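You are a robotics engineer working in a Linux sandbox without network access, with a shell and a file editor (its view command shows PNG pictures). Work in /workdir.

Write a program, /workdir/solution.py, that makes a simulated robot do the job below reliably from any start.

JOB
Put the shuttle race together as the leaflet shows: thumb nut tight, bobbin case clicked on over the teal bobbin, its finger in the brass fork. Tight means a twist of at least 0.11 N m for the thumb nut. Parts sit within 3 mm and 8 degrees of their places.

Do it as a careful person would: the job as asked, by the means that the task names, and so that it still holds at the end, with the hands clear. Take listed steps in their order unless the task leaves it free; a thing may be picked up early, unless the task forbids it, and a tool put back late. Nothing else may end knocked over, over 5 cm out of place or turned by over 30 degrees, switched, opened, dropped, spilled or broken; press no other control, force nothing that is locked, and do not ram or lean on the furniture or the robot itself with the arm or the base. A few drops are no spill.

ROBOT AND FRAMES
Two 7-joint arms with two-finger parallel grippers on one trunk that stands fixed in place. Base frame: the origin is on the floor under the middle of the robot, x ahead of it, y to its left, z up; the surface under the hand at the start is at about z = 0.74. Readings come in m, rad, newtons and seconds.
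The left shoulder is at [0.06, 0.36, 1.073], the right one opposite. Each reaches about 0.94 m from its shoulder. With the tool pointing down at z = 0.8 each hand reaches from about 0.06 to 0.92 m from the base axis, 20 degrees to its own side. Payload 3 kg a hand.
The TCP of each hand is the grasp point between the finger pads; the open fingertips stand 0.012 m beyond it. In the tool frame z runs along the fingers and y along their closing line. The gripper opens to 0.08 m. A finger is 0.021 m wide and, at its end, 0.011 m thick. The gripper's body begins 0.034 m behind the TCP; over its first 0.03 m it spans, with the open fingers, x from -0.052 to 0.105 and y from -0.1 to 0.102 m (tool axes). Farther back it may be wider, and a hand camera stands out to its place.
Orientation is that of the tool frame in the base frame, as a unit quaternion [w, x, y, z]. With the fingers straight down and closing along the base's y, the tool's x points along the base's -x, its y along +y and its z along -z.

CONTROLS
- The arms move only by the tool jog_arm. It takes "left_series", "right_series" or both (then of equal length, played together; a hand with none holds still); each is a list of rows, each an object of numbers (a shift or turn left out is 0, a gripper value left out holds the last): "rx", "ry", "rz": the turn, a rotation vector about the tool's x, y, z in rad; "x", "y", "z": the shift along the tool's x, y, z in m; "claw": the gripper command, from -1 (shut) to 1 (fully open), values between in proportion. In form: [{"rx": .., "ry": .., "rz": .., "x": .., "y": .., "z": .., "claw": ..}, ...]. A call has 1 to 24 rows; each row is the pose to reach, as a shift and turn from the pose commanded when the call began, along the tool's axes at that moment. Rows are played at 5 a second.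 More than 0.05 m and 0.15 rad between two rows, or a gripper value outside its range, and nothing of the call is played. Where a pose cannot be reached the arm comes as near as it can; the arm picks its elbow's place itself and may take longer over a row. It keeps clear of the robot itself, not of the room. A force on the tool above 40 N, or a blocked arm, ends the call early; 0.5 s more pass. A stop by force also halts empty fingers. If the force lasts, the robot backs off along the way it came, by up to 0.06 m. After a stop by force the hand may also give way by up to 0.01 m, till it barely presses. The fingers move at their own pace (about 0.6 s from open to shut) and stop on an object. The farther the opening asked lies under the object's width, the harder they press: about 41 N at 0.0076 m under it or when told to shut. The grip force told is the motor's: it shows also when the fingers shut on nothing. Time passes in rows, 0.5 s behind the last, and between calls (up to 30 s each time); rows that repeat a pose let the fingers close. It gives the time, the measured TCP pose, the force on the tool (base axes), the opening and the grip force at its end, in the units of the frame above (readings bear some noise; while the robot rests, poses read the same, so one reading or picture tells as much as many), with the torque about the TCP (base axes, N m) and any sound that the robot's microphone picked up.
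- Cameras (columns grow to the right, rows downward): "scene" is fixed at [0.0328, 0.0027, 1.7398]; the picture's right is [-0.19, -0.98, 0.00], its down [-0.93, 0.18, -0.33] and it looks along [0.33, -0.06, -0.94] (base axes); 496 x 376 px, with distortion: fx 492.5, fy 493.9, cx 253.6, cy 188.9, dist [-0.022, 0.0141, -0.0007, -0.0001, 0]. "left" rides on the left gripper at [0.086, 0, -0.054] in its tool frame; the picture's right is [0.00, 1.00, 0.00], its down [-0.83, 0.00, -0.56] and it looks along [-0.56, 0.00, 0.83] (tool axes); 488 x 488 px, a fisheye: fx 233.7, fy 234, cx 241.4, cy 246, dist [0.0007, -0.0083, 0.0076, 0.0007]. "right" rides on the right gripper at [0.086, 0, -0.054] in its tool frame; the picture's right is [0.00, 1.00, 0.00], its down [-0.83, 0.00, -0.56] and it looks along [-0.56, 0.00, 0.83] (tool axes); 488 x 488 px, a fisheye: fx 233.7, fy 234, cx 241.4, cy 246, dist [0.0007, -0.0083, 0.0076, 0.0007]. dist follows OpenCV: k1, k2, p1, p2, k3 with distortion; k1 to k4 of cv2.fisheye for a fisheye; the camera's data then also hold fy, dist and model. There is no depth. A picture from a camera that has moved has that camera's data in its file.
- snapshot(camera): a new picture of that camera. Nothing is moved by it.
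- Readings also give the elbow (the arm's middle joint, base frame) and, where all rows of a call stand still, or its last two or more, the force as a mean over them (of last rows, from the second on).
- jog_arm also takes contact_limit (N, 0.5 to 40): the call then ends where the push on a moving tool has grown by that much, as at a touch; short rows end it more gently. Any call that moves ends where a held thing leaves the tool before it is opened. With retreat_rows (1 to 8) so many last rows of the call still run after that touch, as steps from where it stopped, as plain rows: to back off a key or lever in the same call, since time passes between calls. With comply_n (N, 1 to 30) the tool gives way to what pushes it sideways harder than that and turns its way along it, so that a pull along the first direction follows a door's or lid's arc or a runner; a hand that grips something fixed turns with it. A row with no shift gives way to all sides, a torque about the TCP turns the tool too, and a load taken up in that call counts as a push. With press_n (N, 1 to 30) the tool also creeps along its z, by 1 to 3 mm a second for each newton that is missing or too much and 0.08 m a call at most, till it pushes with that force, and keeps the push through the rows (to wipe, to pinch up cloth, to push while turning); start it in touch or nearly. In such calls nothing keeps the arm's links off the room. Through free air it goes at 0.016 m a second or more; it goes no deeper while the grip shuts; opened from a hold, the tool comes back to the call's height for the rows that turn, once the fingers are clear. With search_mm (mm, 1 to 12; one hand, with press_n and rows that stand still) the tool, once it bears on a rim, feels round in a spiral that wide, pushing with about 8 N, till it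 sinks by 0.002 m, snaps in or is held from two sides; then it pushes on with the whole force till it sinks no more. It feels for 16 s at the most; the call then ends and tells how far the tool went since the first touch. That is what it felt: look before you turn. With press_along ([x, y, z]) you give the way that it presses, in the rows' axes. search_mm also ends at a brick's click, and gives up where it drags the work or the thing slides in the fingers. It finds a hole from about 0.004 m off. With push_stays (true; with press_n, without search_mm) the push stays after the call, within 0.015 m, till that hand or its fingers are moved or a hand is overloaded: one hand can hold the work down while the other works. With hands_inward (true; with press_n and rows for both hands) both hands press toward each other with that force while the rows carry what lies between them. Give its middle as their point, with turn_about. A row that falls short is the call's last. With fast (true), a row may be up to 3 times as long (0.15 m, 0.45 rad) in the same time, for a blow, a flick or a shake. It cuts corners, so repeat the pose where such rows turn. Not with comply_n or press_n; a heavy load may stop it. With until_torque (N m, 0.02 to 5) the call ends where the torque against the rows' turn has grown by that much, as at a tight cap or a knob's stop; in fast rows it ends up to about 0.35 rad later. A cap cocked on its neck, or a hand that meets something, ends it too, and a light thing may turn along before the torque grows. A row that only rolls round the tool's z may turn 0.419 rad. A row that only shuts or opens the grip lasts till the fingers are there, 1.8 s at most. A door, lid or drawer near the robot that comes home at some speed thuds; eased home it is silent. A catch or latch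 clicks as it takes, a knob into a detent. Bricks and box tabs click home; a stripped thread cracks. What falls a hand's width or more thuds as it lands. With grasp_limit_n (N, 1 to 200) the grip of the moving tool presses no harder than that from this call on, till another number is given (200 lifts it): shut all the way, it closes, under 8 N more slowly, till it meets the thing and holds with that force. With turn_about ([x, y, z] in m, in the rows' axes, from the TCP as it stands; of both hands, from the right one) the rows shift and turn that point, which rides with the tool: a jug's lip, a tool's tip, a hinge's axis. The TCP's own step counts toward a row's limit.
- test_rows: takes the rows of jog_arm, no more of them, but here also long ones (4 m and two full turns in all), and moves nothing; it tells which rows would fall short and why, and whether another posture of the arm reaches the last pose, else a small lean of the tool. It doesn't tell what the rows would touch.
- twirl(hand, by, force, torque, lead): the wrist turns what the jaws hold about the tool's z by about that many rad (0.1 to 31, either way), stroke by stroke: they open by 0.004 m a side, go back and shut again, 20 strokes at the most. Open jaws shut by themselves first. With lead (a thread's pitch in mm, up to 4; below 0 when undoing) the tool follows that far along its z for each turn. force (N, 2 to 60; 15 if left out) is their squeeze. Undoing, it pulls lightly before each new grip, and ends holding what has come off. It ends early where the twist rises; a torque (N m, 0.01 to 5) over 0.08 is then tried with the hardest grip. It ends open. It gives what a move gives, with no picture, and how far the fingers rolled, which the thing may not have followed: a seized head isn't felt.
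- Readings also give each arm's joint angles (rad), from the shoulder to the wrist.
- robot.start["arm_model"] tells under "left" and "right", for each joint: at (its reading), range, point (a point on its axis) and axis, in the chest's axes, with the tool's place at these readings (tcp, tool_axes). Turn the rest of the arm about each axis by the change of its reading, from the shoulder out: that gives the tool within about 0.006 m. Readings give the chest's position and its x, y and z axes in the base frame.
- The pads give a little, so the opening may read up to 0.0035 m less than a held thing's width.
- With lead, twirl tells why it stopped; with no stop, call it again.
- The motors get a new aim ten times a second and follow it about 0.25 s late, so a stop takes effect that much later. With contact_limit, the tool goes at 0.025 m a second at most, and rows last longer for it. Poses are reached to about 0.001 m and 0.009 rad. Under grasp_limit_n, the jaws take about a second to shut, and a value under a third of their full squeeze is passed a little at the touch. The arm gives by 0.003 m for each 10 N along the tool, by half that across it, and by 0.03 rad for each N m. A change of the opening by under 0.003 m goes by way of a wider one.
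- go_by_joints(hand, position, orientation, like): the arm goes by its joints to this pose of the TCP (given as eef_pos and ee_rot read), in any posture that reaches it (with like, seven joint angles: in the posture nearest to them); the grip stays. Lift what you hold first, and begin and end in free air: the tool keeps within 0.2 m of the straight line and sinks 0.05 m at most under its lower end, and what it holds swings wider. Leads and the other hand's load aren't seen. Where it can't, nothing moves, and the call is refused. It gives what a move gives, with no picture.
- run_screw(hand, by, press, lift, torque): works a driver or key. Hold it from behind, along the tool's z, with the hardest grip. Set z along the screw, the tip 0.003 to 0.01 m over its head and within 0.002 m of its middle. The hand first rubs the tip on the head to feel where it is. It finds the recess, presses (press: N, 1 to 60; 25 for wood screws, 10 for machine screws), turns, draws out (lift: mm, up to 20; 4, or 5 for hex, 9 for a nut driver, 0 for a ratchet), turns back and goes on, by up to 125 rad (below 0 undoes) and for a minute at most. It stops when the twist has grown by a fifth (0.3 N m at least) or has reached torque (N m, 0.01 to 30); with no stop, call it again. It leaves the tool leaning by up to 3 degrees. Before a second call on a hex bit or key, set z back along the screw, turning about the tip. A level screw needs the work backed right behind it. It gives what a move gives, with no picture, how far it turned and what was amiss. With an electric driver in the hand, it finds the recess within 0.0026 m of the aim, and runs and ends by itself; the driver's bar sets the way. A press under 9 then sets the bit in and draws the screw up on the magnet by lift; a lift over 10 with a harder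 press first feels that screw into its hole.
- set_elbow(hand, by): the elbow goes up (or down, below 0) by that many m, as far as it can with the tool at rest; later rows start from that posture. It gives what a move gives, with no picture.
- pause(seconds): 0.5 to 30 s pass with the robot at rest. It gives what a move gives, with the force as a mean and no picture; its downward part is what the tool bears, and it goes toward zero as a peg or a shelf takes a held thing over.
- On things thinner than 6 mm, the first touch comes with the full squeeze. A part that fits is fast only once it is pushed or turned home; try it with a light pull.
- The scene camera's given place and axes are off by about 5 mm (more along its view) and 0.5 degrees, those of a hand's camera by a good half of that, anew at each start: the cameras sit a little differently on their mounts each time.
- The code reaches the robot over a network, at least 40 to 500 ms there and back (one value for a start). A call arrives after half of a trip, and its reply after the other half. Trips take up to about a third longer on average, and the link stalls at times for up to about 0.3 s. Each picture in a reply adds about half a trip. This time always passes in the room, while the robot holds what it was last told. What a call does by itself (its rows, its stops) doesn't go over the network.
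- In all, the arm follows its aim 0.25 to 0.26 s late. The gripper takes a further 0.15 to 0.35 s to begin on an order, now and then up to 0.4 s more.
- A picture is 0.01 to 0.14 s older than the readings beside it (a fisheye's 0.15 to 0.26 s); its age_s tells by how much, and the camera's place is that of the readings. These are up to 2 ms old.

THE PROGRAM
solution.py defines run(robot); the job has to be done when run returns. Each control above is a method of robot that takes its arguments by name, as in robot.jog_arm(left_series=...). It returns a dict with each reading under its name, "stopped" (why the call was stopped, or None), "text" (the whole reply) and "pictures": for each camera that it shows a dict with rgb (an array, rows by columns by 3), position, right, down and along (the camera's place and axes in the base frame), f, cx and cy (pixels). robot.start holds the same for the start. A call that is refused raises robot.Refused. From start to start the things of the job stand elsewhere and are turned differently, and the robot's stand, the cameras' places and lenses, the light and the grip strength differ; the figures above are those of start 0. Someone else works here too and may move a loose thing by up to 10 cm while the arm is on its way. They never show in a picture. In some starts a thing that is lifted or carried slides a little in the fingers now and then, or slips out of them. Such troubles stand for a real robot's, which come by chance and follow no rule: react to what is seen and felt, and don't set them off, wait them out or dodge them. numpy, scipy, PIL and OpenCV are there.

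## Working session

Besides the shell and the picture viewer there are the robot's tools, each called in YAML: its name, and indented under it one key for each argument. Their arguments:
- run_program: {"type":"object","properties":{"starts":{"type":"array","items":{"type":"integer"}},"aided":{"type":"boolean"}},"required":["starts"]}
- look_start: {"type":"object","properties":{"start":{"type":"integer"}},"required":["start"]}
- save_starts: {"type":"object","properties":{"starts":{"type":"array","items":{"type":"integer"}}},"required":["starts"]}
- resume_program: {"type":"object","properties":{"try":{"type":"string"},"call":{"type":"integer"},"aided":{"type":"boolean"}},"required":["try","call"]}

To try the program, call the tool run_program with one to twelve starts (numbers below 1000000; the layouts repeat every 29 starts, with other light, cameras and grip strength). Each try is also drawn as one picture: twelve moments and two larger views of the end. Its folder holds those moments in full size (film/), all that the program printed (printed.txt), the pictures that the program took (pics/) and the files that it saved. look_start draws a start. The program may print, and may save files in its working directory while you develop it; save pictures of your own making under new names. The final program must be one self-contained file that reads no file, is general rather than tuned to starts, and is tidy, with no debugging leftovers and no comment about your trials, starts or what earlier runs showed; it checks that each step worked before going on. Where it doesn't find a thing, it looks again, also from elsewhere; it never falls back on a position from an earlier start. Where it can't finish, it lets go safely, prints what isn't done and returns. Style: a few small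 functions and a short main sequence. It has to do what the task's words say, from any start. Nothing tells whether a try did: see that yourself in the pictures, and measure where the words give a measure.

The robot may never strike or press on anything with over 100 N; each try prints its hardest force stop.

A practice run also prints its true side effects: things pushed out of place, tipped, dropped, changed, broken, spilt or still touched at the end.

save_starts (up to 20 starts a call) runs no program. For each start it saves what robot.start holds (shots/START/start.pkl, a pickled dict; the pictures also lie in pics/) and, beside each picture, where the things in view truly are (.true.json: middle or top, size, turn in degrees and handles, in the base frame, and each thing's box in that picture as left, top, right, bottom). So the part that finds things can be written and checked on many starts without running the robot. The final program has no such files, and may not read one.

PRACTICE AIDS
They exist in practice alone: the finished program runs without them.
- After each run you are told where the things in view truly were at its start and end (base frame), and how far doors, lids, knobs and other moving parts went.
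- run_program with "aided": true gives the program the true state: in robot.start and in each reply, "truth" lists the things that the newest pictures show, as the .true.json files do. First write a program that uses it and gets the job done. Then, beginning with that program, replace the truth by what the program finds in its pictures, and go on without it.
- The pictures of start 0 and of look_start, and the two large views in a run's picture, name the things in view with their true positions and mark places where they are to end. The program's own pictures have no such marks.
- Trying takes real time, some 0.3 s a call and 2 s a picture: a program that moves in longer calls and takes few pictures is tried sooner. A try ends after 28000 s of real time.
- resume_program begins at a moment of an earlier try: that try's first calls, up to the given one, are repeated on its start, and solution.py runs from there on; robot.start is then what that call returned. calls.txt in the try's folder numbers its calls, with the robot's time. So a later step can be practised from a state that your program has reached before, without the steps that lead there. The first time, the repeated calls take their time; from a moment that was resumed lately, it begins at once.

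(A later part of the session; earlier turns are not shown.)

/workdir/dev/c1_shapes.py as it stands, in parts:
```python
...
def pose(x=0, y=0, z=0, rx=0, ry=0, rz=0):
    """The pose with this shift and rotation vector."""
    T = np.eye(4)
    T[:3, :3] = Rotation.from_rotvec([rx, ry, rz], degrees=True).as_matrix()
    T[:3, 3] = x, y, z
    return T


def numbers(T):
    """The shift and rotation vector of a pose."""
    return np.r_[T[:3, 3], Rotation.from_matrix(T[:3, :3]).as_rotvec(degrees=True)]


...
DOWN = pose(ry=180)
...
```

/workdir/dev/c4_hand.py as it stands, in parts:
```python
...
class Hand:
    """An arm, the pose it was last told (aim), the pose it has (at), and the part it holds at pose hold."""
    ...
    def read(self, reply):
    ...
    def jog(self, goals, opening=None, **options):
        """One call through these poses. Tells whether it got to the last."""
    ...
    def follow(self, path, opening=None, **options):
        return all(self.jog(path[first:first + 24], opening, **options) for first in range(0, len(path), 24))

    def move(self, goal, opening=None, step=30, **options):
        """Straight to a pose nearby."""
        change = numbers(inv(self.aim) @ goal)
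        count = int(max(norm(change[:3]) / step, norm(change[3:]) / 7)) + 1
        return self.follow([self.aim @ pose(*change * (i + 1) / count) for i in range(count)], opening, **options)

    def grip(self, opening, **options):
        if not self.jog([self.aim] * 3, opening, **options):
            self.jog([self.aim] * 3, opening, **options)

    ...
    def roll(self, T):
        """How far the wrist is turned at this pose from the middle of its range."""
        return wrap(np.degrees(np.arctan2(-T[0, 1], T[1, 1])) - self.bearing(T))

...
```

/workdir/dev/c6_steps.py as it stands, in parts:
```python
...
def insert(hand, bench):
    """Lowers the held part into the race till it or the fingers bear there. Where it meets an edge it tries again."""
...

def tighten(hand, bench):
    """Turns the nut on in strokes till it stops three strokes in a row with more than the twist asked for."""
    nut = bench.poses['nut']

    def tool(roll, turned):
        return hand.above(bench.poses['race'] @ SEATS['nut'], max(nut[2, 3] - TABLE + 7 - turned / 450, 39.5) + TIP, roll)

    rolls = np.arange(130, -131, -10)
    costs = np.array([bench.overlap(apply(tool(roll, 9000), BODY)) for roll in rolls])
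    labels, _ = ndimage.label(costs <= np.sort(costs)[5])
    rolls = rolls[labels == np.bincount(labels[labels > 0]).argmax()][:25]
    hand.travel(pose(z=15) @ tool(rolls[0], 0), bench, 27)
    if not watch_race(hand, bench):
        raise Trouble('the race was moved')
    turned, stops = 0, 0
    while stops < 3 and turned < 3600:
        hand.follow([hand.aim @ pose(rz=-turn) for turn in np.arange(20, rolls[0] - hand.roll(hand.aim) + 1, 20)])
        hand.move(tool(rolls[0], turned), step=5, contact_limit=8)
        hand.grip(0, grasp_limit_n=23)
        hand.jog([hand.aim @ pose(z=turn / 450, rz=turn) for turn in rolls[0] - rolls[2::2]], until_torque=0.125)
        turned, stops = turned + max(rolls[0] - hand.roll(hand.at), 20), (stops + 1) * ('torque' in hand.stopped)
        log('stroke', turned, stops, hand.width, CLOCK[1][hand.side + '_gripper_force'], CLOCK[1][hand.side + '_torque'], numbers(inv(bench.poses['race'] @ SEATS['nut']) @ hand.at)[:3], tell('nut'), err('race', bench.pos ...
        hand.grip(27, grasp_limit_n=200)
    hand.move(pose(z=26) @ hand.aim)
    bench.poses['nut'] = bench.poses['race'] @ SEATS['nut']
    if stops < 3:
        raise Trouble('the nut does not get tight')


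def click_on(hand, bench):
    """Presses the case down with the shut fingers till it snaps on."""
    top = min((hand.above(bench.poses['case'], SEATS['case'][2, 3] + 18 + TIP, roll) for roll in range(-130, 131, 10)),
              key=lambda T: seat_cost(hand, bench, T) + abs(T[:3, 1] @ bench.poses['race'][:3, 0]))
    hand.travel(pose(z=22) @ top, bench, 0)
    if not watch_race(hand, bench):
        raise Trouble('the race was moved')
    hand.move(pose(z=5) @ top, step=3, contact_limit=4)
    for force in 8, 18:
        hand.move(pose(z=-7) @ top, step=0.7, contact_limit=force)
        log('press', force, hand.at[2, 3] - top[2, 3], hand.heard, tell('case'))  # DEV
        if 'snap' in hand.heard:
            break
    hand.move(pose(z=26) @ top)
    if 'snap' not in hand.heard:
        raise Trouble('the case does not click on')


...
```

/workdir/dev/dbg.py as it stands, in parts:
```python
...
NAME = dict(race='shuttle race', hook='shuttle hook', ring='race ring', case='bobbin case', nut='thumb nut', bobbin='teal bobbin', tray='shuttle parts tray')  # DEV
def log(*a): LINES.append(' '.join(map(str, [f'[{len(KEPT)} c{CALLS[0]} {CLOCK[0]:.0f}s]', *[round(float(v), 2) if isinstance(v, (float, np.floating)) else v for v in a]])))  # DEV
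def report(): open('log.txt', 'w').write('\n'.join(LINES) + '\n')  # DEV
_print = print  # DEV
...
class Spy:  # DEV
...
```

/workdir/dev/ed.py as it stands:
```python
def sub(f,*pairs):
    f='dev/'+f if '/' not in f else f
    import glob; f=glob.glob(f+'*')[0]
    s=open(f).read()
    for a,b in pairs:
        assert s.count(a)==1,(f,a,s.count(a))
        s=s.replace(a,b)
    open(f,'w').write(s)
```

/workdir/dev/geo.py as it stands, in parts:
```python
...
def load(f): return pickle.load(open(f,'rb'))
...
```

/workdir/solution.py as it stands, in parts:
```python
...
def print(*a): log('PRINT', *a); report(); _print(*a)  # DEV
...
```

View /workdir/view/a.png

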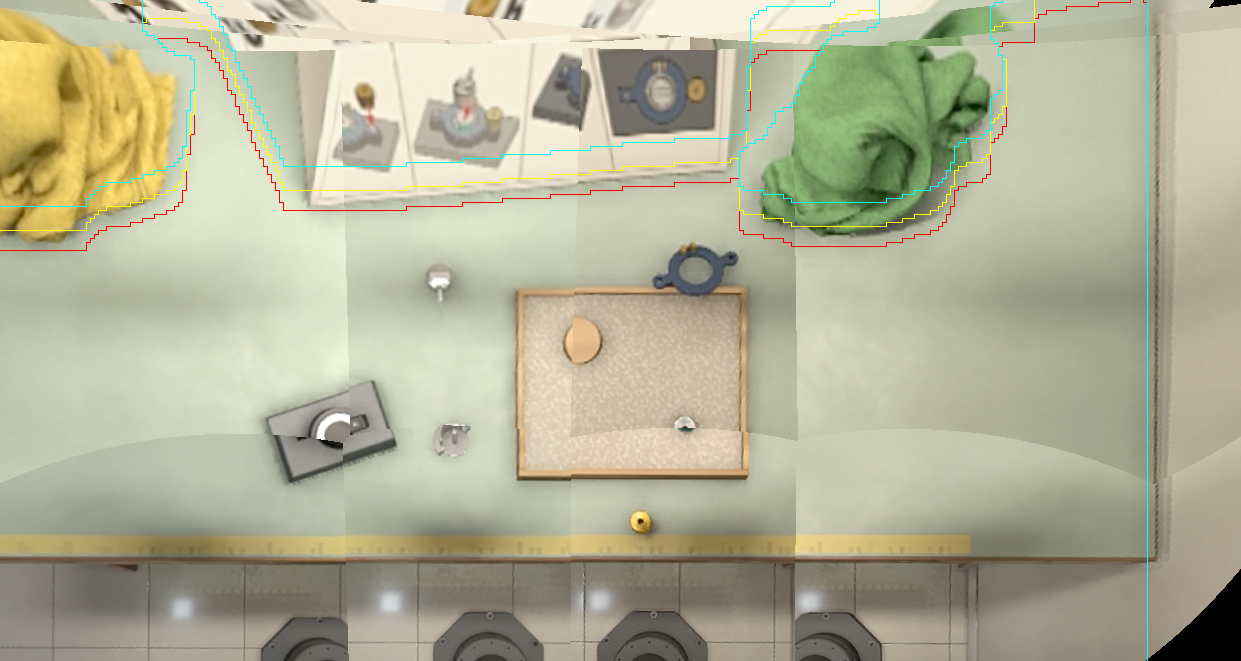

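```bash
cd /workdir && for s in 3 5 7 9 10 11 15; do echo "== $s"; grep "stroke" runs/047_start$s/log.txt | tail -5 | sed 's/np.float64//g' | cut -c1-200; done
```

```text
== 3
[56 c303 531s] stroke 1921.81 0 19.0 21.1 [0.01, 0.03, -0.01] [ 0.31  0.81 20.5 ] ('true', array([ 37.6,   0.3,  33. , 124. ]), 0) [-0.1  0.3 -0.  -0.3  0.   0. ]
[56 c308 542s] stroke 2161.91 0 18.7 20.4 [0.04, -0.06, -0.03] [ 0.23  0.74 18.7 ] ('true', array([  37.6,    0.3,   33. , -116. ]), 0) [-0.1  0.3 -0.  -0.3  0.   0. ]
[56 c313 551s] stroke 2181.91 1 18.8 21.1 [-0.05, -0.07, -0.01] [-0.14  0.56 19.4 ] ('true', array([  37.6,    0.3,   33. , -137. ]), 0) [-0.1  0.3 -0.  -0.3  0.   0. ]
[56 c318 558s] stroke 2201.91 2 18.9 20.1 [-0.02, -0.02, 0.03] [ 0.11  0.12 19.7 ] ('true', array([  36.2,   -0.3,   33. , -122. ]), 0) [ 0.9  0.3 -0.  -1.3  0.   0. ]
[56 c322 563s] stroke 2221.91 3 18.6 20.3 [-0.07, -0.01, 0.09] [-0.3   0.29 19.8 ] ('true', array([  36.9,   -1. ,   33. , -134. ]), 0) [ 0.9  0.3 -0.  -1.3  0.   0. ]
== 5
[74 c354 623s] stroke 1922.4 0 18.5 21.5 [0.02, 0.01, -0.01] [ 0.78  0.79 20.4 ] ('true', array([ 36.7,   0.9,  33. , -17. ]), 0) [ 0.6  0.3 -0.  -0.3  0.   0. ]
[74 c359 633s] stroke 2162.72 0 18.8 21.9 [-0.01, 0.07, 0.06] [ 1.09  0.29 20.1 ] ('true', array([ 37.6,   0.4,  33. , 104. ]), 0) [-0.4  0.3 -0.  -0.3  0.   0. ]
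[74 c364 642s] stroke 2182.72 1 18.6 22.1 [-0.04, -0.06, 0.04] [-0.78  0.82 20.2 ] ('true', array([37.6,  0.4, 33. , 83. ]), 0) [-0.4  0.3 -0.  -0.3  0.   0. ]
[74 c368 647s] stroke 2202.72 2 18.9 21.4 [-0.01, -0.02, 0.01] [-0.39  0.28 19.7 ] ('true', array([36.7,  0.9, 33. , 96. ]), 0) [ 0.6  0.3 -0.  -0.3  0.   0. ]
[74 c372 652s] stroke 2222.72 3 18.8 21.3 [-0.02, 0.0, -0.03] [-0.16  0.72 19.4 ] ('true', array([36.7,  0.9, 33. , 83. ]), 0) [ 0.6  0.3 -0.  -0.3  0.   0. ]
== 7
[59 c325 667s] stroke 1922.4 0 18.8 20.5 [0.04, 0.02, 0.0] [-0.25  0.69 20.8 ] ('true', array([ 37.,  -0.,  34., -21.]), 0) [ 0.3  0.4  0.  -0.4  0.   0. ]
[59 c330 678s] stroke 2162.41 0 18.7 21.0 [0.03, -0.04, 0.05] [ 0.03  0.28 20.3 ] ('true', array([37., -0., 33., 99.]), 0) [ 0.3  0.4  0.  -0.4  0.   0. ]
[59 c335 688s] stroke 2189.67 1 18.8 21.3 [-0.02, -0.01, 0.06] [ 0.25 -0.33 19.8 ] ('true', array([36.7, -1. , 33. , 71. ]), 0) [ 0.3  0.4  0.  -0.4  0.   0. ]
[59 c340 695s] stroke 2209.67 2 19.0 20.9 [0.01, -0.02, 0.11] [-0.92  0.28 19.  ] ('true', array([37. ,  0.6, 33. , 69. ]), 0) [-0.7  0.4  0.   0.6  0.   0. ]
[59 c344 702s] stroke 2229.67 3 18.6 21.3 [-0.03, -0.03, 0.13] [-0.41  0.21 20.3 ] ('true', array([37.9, -0.4, 33. , 68. ]), 0) [ 0.3  0.4  0.  -0.4  0.   0. ]
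== 9
[61 c316 523s] stroke 1922.16 0 18.6 20.2 [0.1, -0.02, 0.01] [-0.2  -0.16 20.41] ('true', array([37.1,  0.4, 33. , 79. ]), 0) [-0.1  0.8 -0.  -0.2  0.   0. ]
[61 c321 533s] stroke 2162.36 0 18.6 20.3 [0.08, -0.02, -0.07] [-0.2  -0.16 20.51] ('true', array([  37.1,    0.4,   33. , -161. ]), 0) [-0.1  0.8 -0.  -0.2  0.   0. ]
[61 c326 542s] stroke 2182.36 1 18.9 20.3 [0.04, 0.05, 0.04] [ 0.12  0.22 19.81] ('true', array([  37.1,    0.4,   33. , -172. ]), 0) [-0.1  0.8 -0.  -0.2  0.   0. ]
[61 c330 547s] stroke 2202.36 2 18.9 19.7 [-0.02, -0.03, 0.1] [-0.32 -0.45 19.21] ('true', array([  37.1,    0.4,   33. , -174. ]), 0) [-0.1  0.8 -0.  -0.2  0.   0. ]
[61 c334 552s] stroke 2222.36 3 18.8 19.6 [-0.09, 0.0, 0.1] [-0.31 -0.35 18.91] ('true', array([  37.1,    0.4,   33. , -174. ]), 0) [-0.1  0.8 -0.  -0.2  0.   0. ]
== 10
[45 c249 472s] stroke 2218.11 2 18.8 18.4 [-0.06, 0.0, 0.1] [-0.62  1.05 19.6 ] ('true', array([ 36.6,  -0. ,  33. , 171. ]), 0) [ 0.5  0.7 -0.   0.2  0.   0. ]
[45 c254 484s] stroke 2458.53 0 18.7 16.5 [-0.07, 0.04, 0.09] [-0.08  0.79 18.8 ] ('true', array([ 37.4,  -0.6,  33. , 168. ]), 0) [ 0.5  0.7 -0.   0.2  0.   0. ]
[45 c259 492s] stroke 2478.53 1 18.9 19.0 [-0.01, -0.02, 0.1] [-0.08 -0.43 19.1 ] ('true', array([ 37.4,  -0.6,  33. , 168. ]), 0) [ 0.5  0.7 -0.   0.2  0.   0. ]
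[45 c263 498s] stroke 2498.53 2 18.8 19.2 [-0.04, -0.06, 0.13] [-0.3 -0.4 19.1] ('true', array([ 37.4,  -0.6,  33. , 168. ]), 0) [ 0.5  0.7 -0.   0.2  0.   0. ]
[45 c267 503s] stroke 2518.53 3 19.0 18.9 [0.04, -0.02, 0.04] [ 0.26 -0.3  18.8 ] ('true', array([ 37.4,  -0.6,  33. , 168. ]), 0) [ 0.5  0.7 -0.   0.2  0.   0. ]
== 11
[53 c275 518s] stroke 1921.86 0 18.6 24.1 [0.05, 0.03, 0.02] [-0.26  0.79 22.2 ] ('true', array([ 37.5,   0.5,  34. , 135. ]), 0) [ 0.5 -0.8  0.   0.3  0.   0. ]
[53 c280 528s] stroke 2162.26 0 18.5 24.5 [0.06, 0.04, -0.05] [-1.16  0.37 21.3 ] ('true', array([  37.5,    0.5,   33. , -104. ]), 0) [ 0.5 -0.8  0.   0.3  0.   0. ]
[53 c285 536s] stroke 2188.91 1 18.7 24.0 [-0.09, -0.03, 0.11] [-0.53  0.49 20.3 ] ('true', array([  37.5,    0.5,   33. , -131. ]), 0) [ 0.5 -0.8  0.   0.3  0.   0. ]
[53 c290 542s] stroke 2208.91 2 18.7 23.7 [-0.07, -0.04, 0.07] [-0.06  0.87 20.4 ] ('true', array([  36.9,   -0.3,   33. , -139. ]), 0) [-0.5 -0.8  0.   0.3  0.   0. ]
[53 c294 547s] stroke 2228.91 3 18.8 24.3 [0.05, 0.01, 0.05] [-0.19 -0.34 20.3 ] ('true', array([  36.9,   -0.3,   33. , -139. ]), 0) [-0.5 -0.8  0.   0.3  0.   0. ]
== 15
[56 c288 590s] stroke 1922.0 0 18.5 21.9 [0.02, 0.0, 0.01] [ 0.01  0.03 21.  ] ('true', array([36.8, -0.1, 34. , 37. ]), 0) [ 0.7 -0.4 -0.   0.3  0.   0. ]
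[56 c293 601s] stroke 2162.15 0 18.7 21.2 [0.01, -0.04, -0.04] [-0.05 -0.32 21.1 ] ('true', array([ 37.5,   0.6,  33. , 157. ]), 0) [ 0.7  0.6 -0.   0.3  0.   0. ]
[56 c298 610s] stroke 2187.66 1 18.7 22.3 [0.03, 0.0, 0.11] [ 0.37 -0.17 21.1 ] ('true', array([ 37.5,   0.6,  33. , 130. ]), 0) [ 0.7  0.6 -0.   0.3  0.   0. ]
[56 c303 618s] stroke 2207.66 2 19.0 21.3 [0.04, 0.01, 0.07] [-0.41  0.02 21.  ] ('true', array([ 36.8,  -0.1,  33. , 127. ]), 0) [ 0.7 -0.4 -0.   0.3  0.   0. ]
[56 c307 624s] stroke 2227.66 3 18.8 22.3 [0.0, -0.05, 0.09] [ 0.15  0.04 20.9 ] ('true', array([ 37.5,  -0.8,  33. , 125. ]), 0) [ 0.7 -0.4 -0.   0.3  0.   0. ]
```

```bash
cd /workdir && cat dev/build.py; ls dev/exp* | tail -5; cat > dev/exp48.py <<'EOF'


def run(robot):
    robot = Spy(robot)
    hand = min([Hand(robot, 'left'), Hand(robot, 'right')], key=lambda h: h.width)
    def say(what):
        r = CLOCK[1]
        _print(what, round(hand.roll(hand.at), 1), 'nut', TRUTH[NAME['nut']]['yaw'], 'race', TRUTH[NAME['race']]['yaw'], 'tz', r[hand.side + '_torque'][2], 'F', r[hand.side + '_wrist_force'], 'w', round(hand.width, 1), r[hand.side + '_gripper_force'], hand.stopped[:30])
    say('start')
    hand.grip(27, grasp_limit_n=200); say('open')
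    hand.follow([hand.aim @ pose(rz=-t) for t in range(20, 121, 20)]); say('back')
    hand.grip(0, grasp_limit_n=23); say('shut')
    for step in [4] * 14 + [-4] * 12 + [4] * 14:
        hand.jog([hand.aim @ pose(rz=step)] * 4); say(step)
    hand.grip(27, grasp_limit_n=200); say('open')
EOF
python3 dev/build.py dev exp48; sed -n 300,312p runs/047_start3/calls.txt
```

```text
import sys,glob
parts=sorted(glob.glob('dev/c[0-9]_*.py')); mode=sys.argv[1]
if mode.startswith('exp'): parts=[p for p in parts if int(p[5]) in (1,2,4)]+['dev/dbg.py',f'dev/{mode}.py']
elif mode=='dev': parts+=['dev/dbg.py']+[f'dev/{m}.py' for m in sys.argv[2:]]
s=''.join(open(p).read() for p in parts)
if mode=='final': s=''.join(l for l in s.splitlines(True) if not l.rstrip().endswith('# DEV'))
compile(s,'solution.py','exec'); open('solution.py','w').write(s); print(len(s.splitlines()),'lines')
dev/exp25.py
dev/exp3.py
dev/exp4.py
dev/exp5.py
dev/expT.py
1199 lines
300 525.1 s jog_arm
301 525.9 s jog_arm
302 527.7 s jog_arm
303 530.6 s jog_arm
304 532.6 s jog_arm
305 535.6 s jog_arm
306 536.4 s jog_arm
307 538.4 s jog_arm
308 542.1 s jog_arm
309 544.7 s jog_arm
310 547.8 s jog_arm
311 548.6 s jog_arm
312 550.4 s jog_arm
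```

resume_program:
  try: "047_start3"
  call: 308
  aided: true

```text
start 3: the program ran to its end; ended at 603 s after 44 calls; force stops 0; side effects: none; picture: runs/048_start3/film.png
truly, at the start (base frame, m): shuttle race middle [0.457, -0.014, 0.761], turned 140.0 degrees; shuttle hook middle [0.493, -0.248, 0.755], turned 127.0 degrees; teal bobbin middle [0.627, -0.11, 0.746], turned 4.0 degrees; race ring middle [0.614, -0.208, 0.755], turned -104.0 degrees; thumb nut middle [0.581, -0.002, 0.748], turned 7.0 degrees; bobbin case middle [0.669, -0.352, 0.749], turned -171.0 degrees; shuttle parts tray middle [0.515, -0.274, 0.747], turned -85.0 degrees; yellow t-shirt middle [0.756, 0.3, 0.777]; green long-sleeved top middle [0.753, -0.503, 0.769]; leaflet middle [0.817, -0.069, 0.873], turned -83.0 degrees
truly, at the end (base frame, m): shuttle race middle [0.457, -0.014, 0.761], turned 140.0 degrees; shuttle hook middle [0.455, -0.017, 0.771], turned 139.0 degrees; teal bobbin middle [0.457, -0.014, 0.77], turned 22.0 degrees; race ring middle [0.457, -0.014, 0.774], turned 140.0 degrees; thumb nut middle [0.428, 0.01, 0.786], turned -11.0 degrees; bobbin case middle [0.669, -0.352, 0.749], turned -171.0 degrees; shuttle parts tray middle [0.515, -0.274, 0.747], turned -85.0 degrees; leaflet middle [0.817, -0.069, 0.873], turned -83.0 degrees; yellow t-shirt middle [0.756, 0.3, 0.777]
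 0.01 F [-0.2, 0.0, 1.1] w 0.0 0.1 
4 -9.6 nut -7.0 race 140.0 tz 0.01 F [-0.5, 0.1, 0.3] w 0.0 0.1 
4 -14.0 nut -7.0 race 140.0 tz -0.01 F [0.1, 0.1, -0.3] w 0.0 0.0 
4 -18.0 nut -7.0 race 140.0 tz -0.01 F [0.3, 0.0, -0.2] w 0.0 0.0 
4 -21.9 nut -7.0 race 140.0 tz 0.01 F [0.5, -0.8, 0.5] w 0.0 0.1 
4 -25.8 nut -7.0 race 140.0 tz -0.01 F [0.0, -0.6, 0.0] w 0.0 0.0 
4 -29.8 nut -7.0 race 140.0 tz 0.0 F [-0.6, 0.3, -0.3] w 0.0 0.1 
4 -33.9 nut -7.0 race 140.0 tz 0.0 F [0.3, 0.4, 0.3] w 0.0 0.1 
4 -37.8 nut -7.0 race 140.0 tz 0.01 F [-0.5, 0.5, -0.3] w 0.0 0.1 
4 -41.9 nut -7.0 race 140.0 tz -0.03 F [-0.3, -0.3, 0.2] w 0.0 0.1 
4 -45.9 nut -7.0 race 140.0 tz -0.03 F [0.3, 0.8, 0.6] w 0.0 0.1 
-4 -41.9 nut -7.0 race 140.0 tz 0.0 F [-0.2, 0.6, -0.4] w 0.0 0.0 
-4 -38.2 nut -6.0 race 140.0 tz 0.02 F [-0.3, 0.9, 1.9] w 0.0 0.0 
-4 -34.1 nut -6.0 race 140.0 tz 0.01 F [0.1, 0.6, 2.9] w 0.0 0.2 
-4 -30.0 nut -3.0 race 140.0 tz -0.01 F [-0.4, 0.6, 3.1] w 0.0 0.1 
-4 -26.0 nut -3.0 race 140.0 tz 0.02 F [-0.9, 0.2, -0.1] w 0.0 0.0 
-4 -22.2 nut -3.0 race 140.0 tz 0.0 F [1.3, 0.3, -0.6] w 0.0 0.0 
-4 -18.2 nut -3.0 race 140.0 tz 0.04 F [-0.3, 0.0, -0.4] w 0.0 0.1 
-4 -14.1 nut -3.0 race 140.0 tz 0.0 F [0.2, 0.4, 0.5] w 0.0 0.0 
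-4 -10.1 nut -3.0 race 140.0 tz -0.05 F [0.1, -0.5, 1.0] w 0.0 0.1 
-4 -6.0 nut -3.0 race 140.0 tz 0.01 F [0.3, 0.6, -0.6] w 0.0 0.0 
-4 -2.1 nut -3.0 race 140.0 tz 0.01 F [-0.3, -0.7, 0.2] w 0.0 0.1 
-4 1.9 nut -3.0 race 140.0 tz 0.04 F [-1.5, -0.2, -0.1] w 0.0 0.1 
4 -1.7 nut -3.0 race 140.0 tz -0.02 F [0.0, 0.7, -0.1] w 0.0 0.0 
4 -5.8 nut -3.0 race 140.0 tz -0.01 F [-0.3, 0.1, 1.2] w 0.0 0.0 
4 -9.8 nut -3.0 race 140.0 tz 0.02 F [0.8, -0.2, -0.6] w 0.0 0.1 
4 -14.0 nut -3.0 race 140.0 tz -0.01 F [0.0, -0.2, 0.4] w 0.0 0.0 
4 -17.8 nut -3.0 race 140.0 tz 0.0 F [0.3, 0.0, 0.4] w 0.0 0.0 
4 -21.8 nut -4.0 race 140.0 tz 0.01 F [0.4, 0.7, 0.1] w 0.0 0.0 
4 -25.9 nut -4.0 race 140.0 tz -0.02 F [0.5, 0.1, 0.3] w 0.0 0.1 
4 -29.9 nut -4.0 race 140.0 tz -0.03 F [-0.3, 0.1, -0.4] w 0.0 0.0 
4 -34.1 nut -4.0 race 140.0 tz 0.0 F [-0.1, -0.2, -0.4] w 0.0 0.0 
4 -38.1 nut -5.0 race 140.0 tz 0.02 F [-0.7, 0.0, 1.7] w 0.0 0.4 
4 -42.0 nut -8.0 race 140.0 tz 0.01 F [-0.1, -0.7, 3.9] w 0.0 0.1 
4 -46.0 nut -11.0 race 140.0 tz 0.01 F [1.7, 0.4, 2.5] w 0.0 0.5 
4 -50.1 nut -11.0 race 140.0 tz 0.01 F [0.1, -0.8, 0.4] w 0.0 0.1 
4 -53.9 nut -11.0 race 140.0 tz -0.01 F [-0.4, 0.0, 0.1] w 0.0 0.1 
open -53.9 nut -11.0 race 140.0 tz 0.0 F [1.3, 0.2, 0.2] w 27.2 0.0
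```

```bash
cd /workdir && python3 - <<'EOF'
import sys; sys.path.insert(0,'dev')
from ed import sub
sub('c4', ("""        if 'on the row' in self.stopped:
            way = (goals[-1] - self.aim)[:3, 3]
            self.aim = pose(*way * (way @ (self.at - goals[-1])[:3, 3]) / max(way @ way, 1e-6)) @ goals[-1]
        else:
            self.aim = goals[-1] if arrived else self.at
        if not arrived and 'on the row' not in self.stopped and 'torque grew' not in self.stopped: log('  jog', self.stopped[:110], numbers(inv(goals[-1]) @ self.at), options)  # DEV
""", """        way = (goals[-1] - self.aim)[:3, 3]
        on_line = pose(*way * (way @ (self.at - goals[-1])[:3, 3]) / max(way @ way, 1e-6)) @ goals[-1]
        straight = 'on the row' in self.stopped and norm(numbers(inv(on_line) @ self.at)) < 5
        self.aim = goals[-1] if arrived else on_line if straight else self.at
        if not arrived and not straight and 'torque grew' not in self.stopped: log('  jog', self.stopped[:110], numbers(inv(goals[-1]) @ self.at), options, 'at', numbers(self.at @ DOWN), CLOCK[1][self.side + '_wrist_force'])  # DEV
"""))
EOF
python3 - <<'EOF'
src=open('/workdir/dev/c6_steps.py').read()
a=src.index('def tighten'); b=src.index('def click_on')
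t=src[a:b].replace("        hand.grip(27, grasp_limit_n=200)\n","""        if stops:
            def say(what):
                r = CLOCK[1]
                log('M', what, round(hand.roll(hand.at), 1), 'nut', TRUTH[NAME['nut']]['yaw'], 'race', TRUTH[NAME['race']]['yaw'], 'tz', r[hand.side + '_torque'][2], 'F', r[hand.side + '_wrist_force'], 'w', round(hand.width, 1), r[hand.side + '_gripper_force'], hand.stopped[:30])
            say('stop')
            for k in range(3):
                hand.grip(27, grasp_limit_n=200); say('open')
                hand.jog([hand.aim @ pose(rz=12)] * 2); say('on')
                hand.grip(0, grasp_limit_n=23); say('shut')
            for step in [-5] * 10 + [5] * 20 + [-5] * 8:
                hand.jog([hand.aim @ pose(rz=step)] * 4); say(step)
            hand.grip(27, grasp_limit_n=200)
            hand.move(pose(z=26) @ hand.aim)
            report(); raise SystemExit
        hand.grip(27, grasp_limit_n=200)
""")
open('/workdir/dev/exp48.py','w').write('\n\n'+t+"FASTENINGS['nut'] = (tighten, 7.5)\n_run = run\ndef run(robot):\n    with suppress(SystemExit):\n        _run(robot)\n")
EOF
python3 dev/build.py dev exp48
```

```text
1233 lines
```

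run_program:
  starts: [3,5]
  aided: true

```text
start 3: the program ran to its end; ended at 549 s after 319 calls; force stops 0; side effects: none; picture: runs/049_start3/film.png
truly, at the start (base frame, m): shuttle race middle [0.457, -0.014, 0.761], turned 140.0 degrees; shuttle hook middle [0.493, -0.248, 0.755], turned 127.0 degrees; teal bobbin middle [0.627, -0.11, 0.746], turned 4.0 degrees; race ring middle [0.614, -0.208, 0.755], turned -104.0 degrees; thumb nut middle [0.581, -0.002, 0.748], turned 7.0 degrees; bobbin case middle [0.669, -0.352, 0.749], turned -171.0 degrees; shuttle parts tray middle [0.515, -0.274, 0.747], turned -85.0 degrees; yellow t-shirt middle [0.756, 0.3, 0.777]; green long-sleeved top middle [0.753, -0.503, 0.769]; leaflet middle [0.817, -0.069, 0.873], turned -83.0 degrees
truly, at the end (base frame, m): shuttle race middle [0.457, -0.015, 0.761], turned 140.0 degrees; shuttle hook middle [0.455, -0.017, 0.771], turned 138.0 degrees; teal bobbin middle [0.457, -0.015, 0.77], turned 24.0 degrees; race ring middle [0.457, -0.015, 0.774], turned 140.0 degrees; thumb nut middle [0.429, 0.009, 0.781], turned 14.0 degrees; bobbin case middle [0.669, -0.352, 0.749], turned -171.0 degrees; shuttle parts tray middle [0.515, -0.274, 0.747], turned -85.0 degrees; leaflet middle [0.817, -0.069, 0.873], turned -83.0 degrees; yellow t-shirt middle [0.756, 0.3, 0.777]

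start 5: the program ran to its end; ended at 752 s after 461 calls; force stops 0; side effects: none; picture: runs/049_start5/film.png
truly, at the start (base frame, m): shuttle race middle [0.421, 0.14, 0.761], turned -153.0 degrees; shuttle hook middle [0.589, -0.216, 0.749], turned 126.0 degrees; teal bobbin middle [0.527, -0.339, 0.746], turned -35.0 degrees; race ring middle [0.545, -0.122, 0.759], turned 151.0 degrees; thumb nut middle [0.352, -0.036, 0.748], turned -69.0 degrees; bobbin case middle [0.571, 0.13, 0.749], turned -43.0 degrees; yellow t-shirt middle [0.706, 0.35, 0.777]; shuttle parts tray middle [0.475, -0.21, 0.747], turned -90.0 degrees; leaflet middle [0.744, -0.084, 0.873], turned -92.0 degrees; green long-sleeved top middle [0.703, -0.453, 0.769]
truly, at the end (base frame, m): shuttle race middle [0.42, 0.139, 0.761], turned -153.0 degrees; shuttle hook middle [0.422, 0.136, 0.771], turned -146.0 degrees; race ring middle [0.42, 0.139, 0.774], turned -152.0 degrees; thumb nut middle [0.388, 0.122, 0.781], turned -63.0 degrees; bobbin case middle [0.571, 0.13, 0.749], turned -43.0 degrees; shuttle parts tray middle [0.475, -0.21, 0.747], turned -90.0 degrees; yellow t-shirt middle [0.706, 0.35, 0.777]; leaflet middle [0.744, -0.084, 0.873], turned -92.0 degrees
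Looking again: a finger met something beside the bobbin.
```

```bash
cd /workdir && for s in 3 5; do grep "stroke" runs/049_start$s/log.txt | tail -2 | cut -c1-180;  grep "\] M " runs/049_start$s/log.txt | cut -d' ' -f4- ; done
```

```text
[49 c265 473s] stroke 2161.73 0 18.5 20.7 [0.04, 0.03, -0.04] [ 0.42  0.16 19.  ] ('true', array([  36.9,   -0.4,   33. , -115. ]), 0) [ 0.6  0.4 -0.  -0.   0.   0. ]
[49 c270 481s] stroke 2183.53 1 18.8 20.6 [-0.05, -0.07, 0.13] [-0.02  0.06 19.4 ] ('true', array([  36.9,   -0.4,   33. , -137. ]), 0) [ 0.6  0.4 -0.  -0.   0.   0. ]
M stop 108.2 nut 3.0 race 140.0 tz 0.13 F [0.5, 0.6, 0.2] w 18.8 20.6 stopped in row 3 (right hand):
M open 108.2 nut 3.0 race 140.0 tz 0.01 F [0.2, 0.4, 0.2] w 26.5 0.1 
M on 96.1 nut 3.0 race 140.0 tz 0.0 F [0.6, 0.6, -0.3] w 26.5 0.1 
M shut 96.2 nut 3.0 race 140.0 tz -0.02 F [-0.2, 1.0, 0.3] w 18.8 19.6 
M open 96.2 nut 3.0 race 140.0 tz 0.03 F [0.1, 0.2, -1.1] w 27.2 0.1 
M on 84.1 nut 3.0 race 140.0 tz 0.03 F [-0.6, 0.6, 0.1] w 27.2 0.0 
M shut 84.3 nut 3.0 race 140.0 tz -0.02 F [-1.9, -3.5, 1.0] w 18.7 19.5 
M open 84.2 nut 3.0 race 140.0 tz 0.0 F [-0.3, -0.6, 0.0] w 26.8 0.0 
M on 72.2 nut 3.0 race 140.0 tz -0.04 F [-0.7, 0.6, 0.3] w 26.8 0.1 
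M shut 72.2 nut 2.0 race 140.0 tz 0.03 F [0.6, 1.0, 0.3] w 18.7 19.9 
M -5 77.0 nut 3.0 race 140.0 tz 0.01 F [-0.7, -0.2, 0.5] w 18.7 19.9 
M -5 82.0 nut 6.0 race 140.0 tz 0.0 F [0.1, 0.8, -0.4] w 18.7 19.8 
M -5 87.4 nut 11.0 race 140.0 tz -0.05 F [-0.4, 0.2, 3.5] w 18.7 19.9 
M -5 92.1 nut 16.0 race 140.0 tz -0.02 F [0.0, -0.7, 2.8] w 18.7 19.5 
M -5 97.1 nut 21.0 race 140.0 tz -0.01 F [0.3, -0.1, 3.2] w 18.7 20.3 
M -5 101.9 nut 26.0 race 140.0 tz -0.01 F [0.1, -0.8, 2.9] w 18.7 19.7 
M -5 107.2 nut 31.0 race 140.0 tz -0.03 F [0.5, -0.6, 3.3] w 18.7 20.0 
M -5 112.3 nut 36.0 race 140.0 tz -0.01 F [-1.0, 0.0, 3.1] w 18.7 19.5 
M -5 117.2 nut 41.0 race 140.0 tz -0.02 F [1.0, -1.8, 2.3] w 18.7 19.3 
M -5 122.4 nut 47.0 race 140.0 tz 0.01 F [-1.8, -1.0, 3.7] w 18.7 20.1 
M 5 117.3 nut 41.0 race 140.0 tz 0.0 F [1.5, -0.6, 2.9] w 18.7 20.1 
M 5 112.5 nut 37.0 race 140.0 tz 0.02 F [0.6, 0.7, 0.4] w 18.7 19.5 
M 5 107.0 nut 31.0 race 140.0 tz -0.04 F [-0.1, 0.0, -0.1] w 18.7 19.5 
M 5 102.3 nut 26.0 race 140.0 tz 0.02 F [0.8, -0.6, 0.7] w 18.7 20.1 
M 5 97.3 nut 22.0 race 140.0 tz -0.01 F [-3.6, 0.8, 0.9] w 18.7 19.6 
M 5 92.4 nut 17.0 race 140.0 tz -0.01 F [-2.6, 0.3, 0.4] w 18.7 20.2 
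M 5 87.3 nut 12.0 race 140.0 tz 0.04 F [-0.6, 0.4, 0.3] w 18.7 20.0 
M 5 82.4 nut 8.0 race 140.0 tz 0.06 F [-0.4, -1.4, -0.3] w 18.7 19.5 
M 5 77.4 nut 4.0 race 140.0 tz 0.04 F [0.4, -1.5, 0.7] w 18.7 19.6 
M 5 72.5 nut 1.0 race 140.0 tz 0.15 F [-0.1, -2.6, 4.2] w 18.7 19.9 
M 5 67.6 nut -2.0 race 140.0 tz 0.07 F [0.4, -0.2, 0.1] w 18.7 19.9 
M 5 62.4 nut -3.0 race 140.0 tz 0.08 F [-0.7, 0.4, 1.0] w 18.8 21.7 
M 5 57.3 nut -3.0 race 140.0 tz 0.02 F [0.1, -1.1, 0.7] w 19.1 21.8 
M 5 52.3 nut -3.0 race 140.0 tz 0.05 F [1.4, 0.2, -0.1] w 18.9 21.0 
M 5 47.6 nut -3.0 race 140.0 tz 0.01 F [0.1, -0.9, 0.2] w 18.8 20.5 
M 5 42.7 nut -3.0 race 140.0 tz 0.06 F [0.4, -0.2, -0.3] w 18.4 20.1 
M 5 37.6 nut -3.0 race 140.0 tz 0.07 F [-2.2, -3.9, 3.9] w 18.4 19.9 
M 5 32.4 nut -3.0 race 140.0 tz 0.05 F [-1.4, -3.0, 3.8] w 19.0 21.0 
M 5 27.3 nut -4.0 race 140.0 tz 0.09 F [0.3, -0.4, -0.3] w 18.9 20.9 
M 5 22.4 nut -4.0 race 140.0 tz -0.02 F [-0.8, -1.7, 0.6] w 18.9 21.0 
M -5 27.2 nut -4.0 race 140.0 tz -0.07 F [-0.8, 1.0, -0.6] w 18.9 21.8 
M -5 32.2 nut -3.0 race 140.0 tz -0.03 F [-3.3, -0.2, 1.0] w 18.9 21.1 
M -5 37.1 nut -3.0 race 140.0 tz 0.0 F [-0.8, -1.1, 1.4] w 18.4 20.0 
M -5 42.1 nut -3.0 race 140.0 tz -0.07 F [-3.5, -1.1, 0.4] w 18.4 19.5 
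M -5 47.3 nut -1.0 race 140.0 tz 0.0 F [1.0, 0.8, 0.9] w 18.4 19.7 
M -5 52.3 nut 4.0 race 140.0 tz -0.1 F [-1.2, -0.8, 1.1] w 18.4 20.0 
M -5 57.1 nut 9.0 race 140.0 tz 0.01 F [0.2, 0.6, 0.1] w 18.4 20.0 
M -5 62.4 nut 14.0 race 140.0 tz -0.01 F [-0.3, 0.5, 0.3] w 18.4 19.8 
[83 c407 677s] stroke 2163.6 0 18.8 21.6 [-0.03, 0.03, 0.02] [ 0.87  0.09 20.1 ] ('true', array([37.6,  0.4, 33. , 98. ]), 0) [ 0.6  0.1  0.  -0.2  0.   0. ]
[83 c412 686s] stroke 2183.6 1 18.6 21.8 [0.05, 0.05, 0.01] [ 0.28  0.05 20.2 ] ('true', array([37.6,  0.4, 33. , 78. ]), 0) [ 0.6  0.1  0.  -0.2  0.   0. ]
M stop 111.0 nut -74.0 race -152.0 tz 0.01 F [-0.2, -1.4, 0.2] w 18.6 21.8 stopped in row 3 (right hand):
M open 111.0 nut -74.0 race -152.0 tz -0.01 F [-0.1, -0.4, 0.6] w 26.9 0.1 
M on 99.3 nut -74.0 race -152.0 tz 0.0 F [0.4, -0.7, 0.4] w 26.9 0.1 
M shut 99.3 nut -74.0 race -152.0 tz 0.02 F [0.5, -0.7, 1.5] w 18.7 21.5 
M open 99.3 nut -74.0 race -152.0 tz 0.0 F [0.0, -0.4, -0.2] w 27.2 0.0 
M on 87.1 nut -74.0 race -152.0 tz -0.02 F [0.5, 0.0, -0.5] w 27.2 0.1 
M shut 87.1 nut -74.0 race -152.0 tz -0.05 F [0.7, -0.2, -0.8] w 18.7 21.2 
M open 87.1 nut -74.0 race -152.0 tz 0.03 F [0.3, 1.0, -0.3] w 27.0 0.1 
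M on 75.4 nut -74.0 race -152.0 tz 0.0 F [0.4, -0.6, -0.7] w 27.0 0.0 
M shut 75.5 nut -74.0 race -152.0 tz -0.03 F [-0.5, -1.0, 0.9] w 18.8 21.7 
M -5 80.1 nut -74.0 race -152.0 tz -0.05 F [0.0, -3.7, 0.6] w 18.8 21.8 
M -5 85.3 nut -74.0 race -152.0 tz -0.1 F [-2.1, -2.7, 0.4] w 18.8 21.3 
M -5 90.4 nut -69.0 race -152.0 tz -0.01 F [-0.4, -4.1, 0.2] w 18.8 21.9 
M -5 95.1 nut -64.0 race -152.0 tz -0.05 F [-0.5, -3.6, 0.9] w 18.8 22.0 
M -5 100.1 nut -59.0 race -152.0 tz -0.01 F [-0.2, 0.1, -0.4] w 18.8 22.3 
M -5 105.0 nut -54.0 race -152.0 tz -0.02 F [0.3, -0.4, -0.7] w 18.8 21.3 
M -5 110.2 nut -49.0 race -152.0 tz 0.0 F [-0.9, -1.1, 0.1] w 18.8 21.2 
M -5 115.2 nut -43.0 race -152.0 tz 0.0 F [-0.4, 0.7, -0.4] w 18.8 21.5 
M -5 120.2 nut -38.0 race -152.0 tz -0.02 F [0.4, 2.6, 0.7] w 18.8 21.0 
M -5 125.3 nut -33.0 race -152.0 tz 0.01 F [-0.7, 0.6, 0.4] w 18.8 21.5 
M 5 120.2 nut -38.0 race -152.0 tz -0.01 F [0.0, 0.3, 0.6] w 18.8 21.7 
M 5 115.2 nut -43.0 race -152.0 tz 0.02 F [0.2, 0.5, -0.2] w 18.8 21.4 
M 5 110.2 nut -47.0 race -152.0 tz -0.01 F [0.1, 0.7, 0.8] w 18.8 21.5 
M 5 105.4 nut -51.0 race -152.0 tz 0.0 F [-0.4, 0.9, -0.4] w 18.8 21.7 
M 5 100.2 nut -55.0 race -152.0 tz 0.01 F [0.7, -1.0, -0.7] w 18.8 21.3 
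M 5 95.2 nut -60.0 race -152.0 tz 0.0 F [0.3, 0.0, 0.8] w 18.8 21.3 
M 5 90.6 nut -63.0 race -152.0 tz 0.01 F [-0.3, -0.4, -0.7] w 18.8 21.5 
M 5 85.6 nut -66.0 race -152.0 tz 0.03 F [0.6, 1.0, 1.0] w 18.8 21.4 
M 5 80.4 nut -70.0 race -152.0 tz 0.06 F [1.7, -2.1, 0.7] w 18.8 21.5 
M 5 75.5 nut -72.0 race -152.0 tz 0.09 F [1.5, -1.2, 0.4] w 18.5 21.7 
M 5 70.4 nut -73.0 race -152.0 tz 0.09 F [2.7, -2.8, 0.0] w 19.1 22.6 
M 5 65.2 nut -73.0 race -152.0 tz -0.01 F [0.9, -3.3, 0.7] w 19.1 22.5 
M 5 60.4 nut -73.0 race -152.0 tz 0.01 F [0.2, -3.1, 0.2] w 18.9 22.0 
M 5 55.1 nut -73.0 race -152.0 tz -0.02 F [-1.0, -4.7, 0.4] w 18.5 21.8 
M 5 50.4 nut -73.0 race -152.0 tz 0.05 F [-1.1, -4.2, 0.4] w 18.5 21.5 
M 5 45.3 nut -74.0 race -153.0 tz 0.09 F [-3.3, -1.4, 0.4] w 18.5 22.0 
M 5 40.7 nut -74.0 race -153.0 tz 0.08 F [-3.6, -3.0, -0.5] w 18.6 22.1 
M 5 35.5 nut -74.0 race -153.0 tz 0.03 F [-3.0, -1.4, 1.1] w 19.0 22.4 
M 5 30.3 nut -74.0 race -153.0 tz -0.01 F [-2.8, -3.8, -0.5] w 18.9 22.9 
M 5 25.3 nut -75.0 race -153.0 tz 0.01 F [-0.8, -2.9, 0.8] w 18.6 21.5 
M -5 29.9 nut -74.0 race -153.0 tz -0.06 F [-4.7, -1.8, 0.1] w 18.9 22.0 
M -5 34.9 nut -74.0 race -153.0 tz -0.07 F [-0.2, -0.6, -0.2] w 18.9 22.2 
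M -5 40.3 nut -74.0 race -153.0 tz 0.02 F [-1.0, -3.5, 0.4] w 18.9 23.0 
M -5 45.1 nut -74.0 race -153.0 tz 0.04 F [-3.3, -2.2, 0.3] w 19.0 21.7 
M -5 50.3 nut -74.0 race -153.0 tz 0.01 F [0.3, 2.7, -0.6] w 19.0 21.2 
M -5 55.2 nut -73.0 race -153.0 tz -0.11 F [-0.3, 1.3, 1.5] w 19.0 21.5 
M -5 60.3 nut -68.0 race -153.0 tz -0.06 F [0.6, 0.4, -2.1] w 19.0 21.6 
M -5 65.1 nut -63.0 race -153.0 tz -0.01 F [0.0, 4.1, 0.1] w 19.0 21.8 
```

```bash
cd /workdir && python3 -c "
import pickle,glob
p=pickle.load(open(sorted(glob.glob('runs/047_start3/v*.pkl'))[-1],'rb'))
print(p['truth']['thumb nut']); print(p['truth']['bobbin case']); print(p['truth']['shuttle race'])"; grep -rl twirl dev/*.py dev/old/* runs/*/solution.py | head -20; grep -h "twirl" runs/*/printed.txt | head -20 | cut -c1-400
```

```text
{'name': 'thumb nut', 'centre': [0.428, 0.009, 0.781], 'size': [0.02, 0.02, 0.016], 'yaw': 7.0, 'tilt': 0, 'foot_top_z': [0.773, 0.789]}
{'name': 'bobbin case', 'centre': [0.453, -0.019, 0.773], 'size': [0.025, 0.036, 0.018], 'yaw': 141.0, 'tilt': 0, 'foot_top_z': [0.764, 0.782]}
{'name': 'shuttle race', 'centre': [0.456, -0.015, 0.761], 'size': [0.116, 0.072, 0.043], 'yaw': 141.0, 'tilt': 0, 'foot_top_z': [0.74, 0.783]}
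runs/014_start2/solution.py
runs/015_start2/solution.py
```

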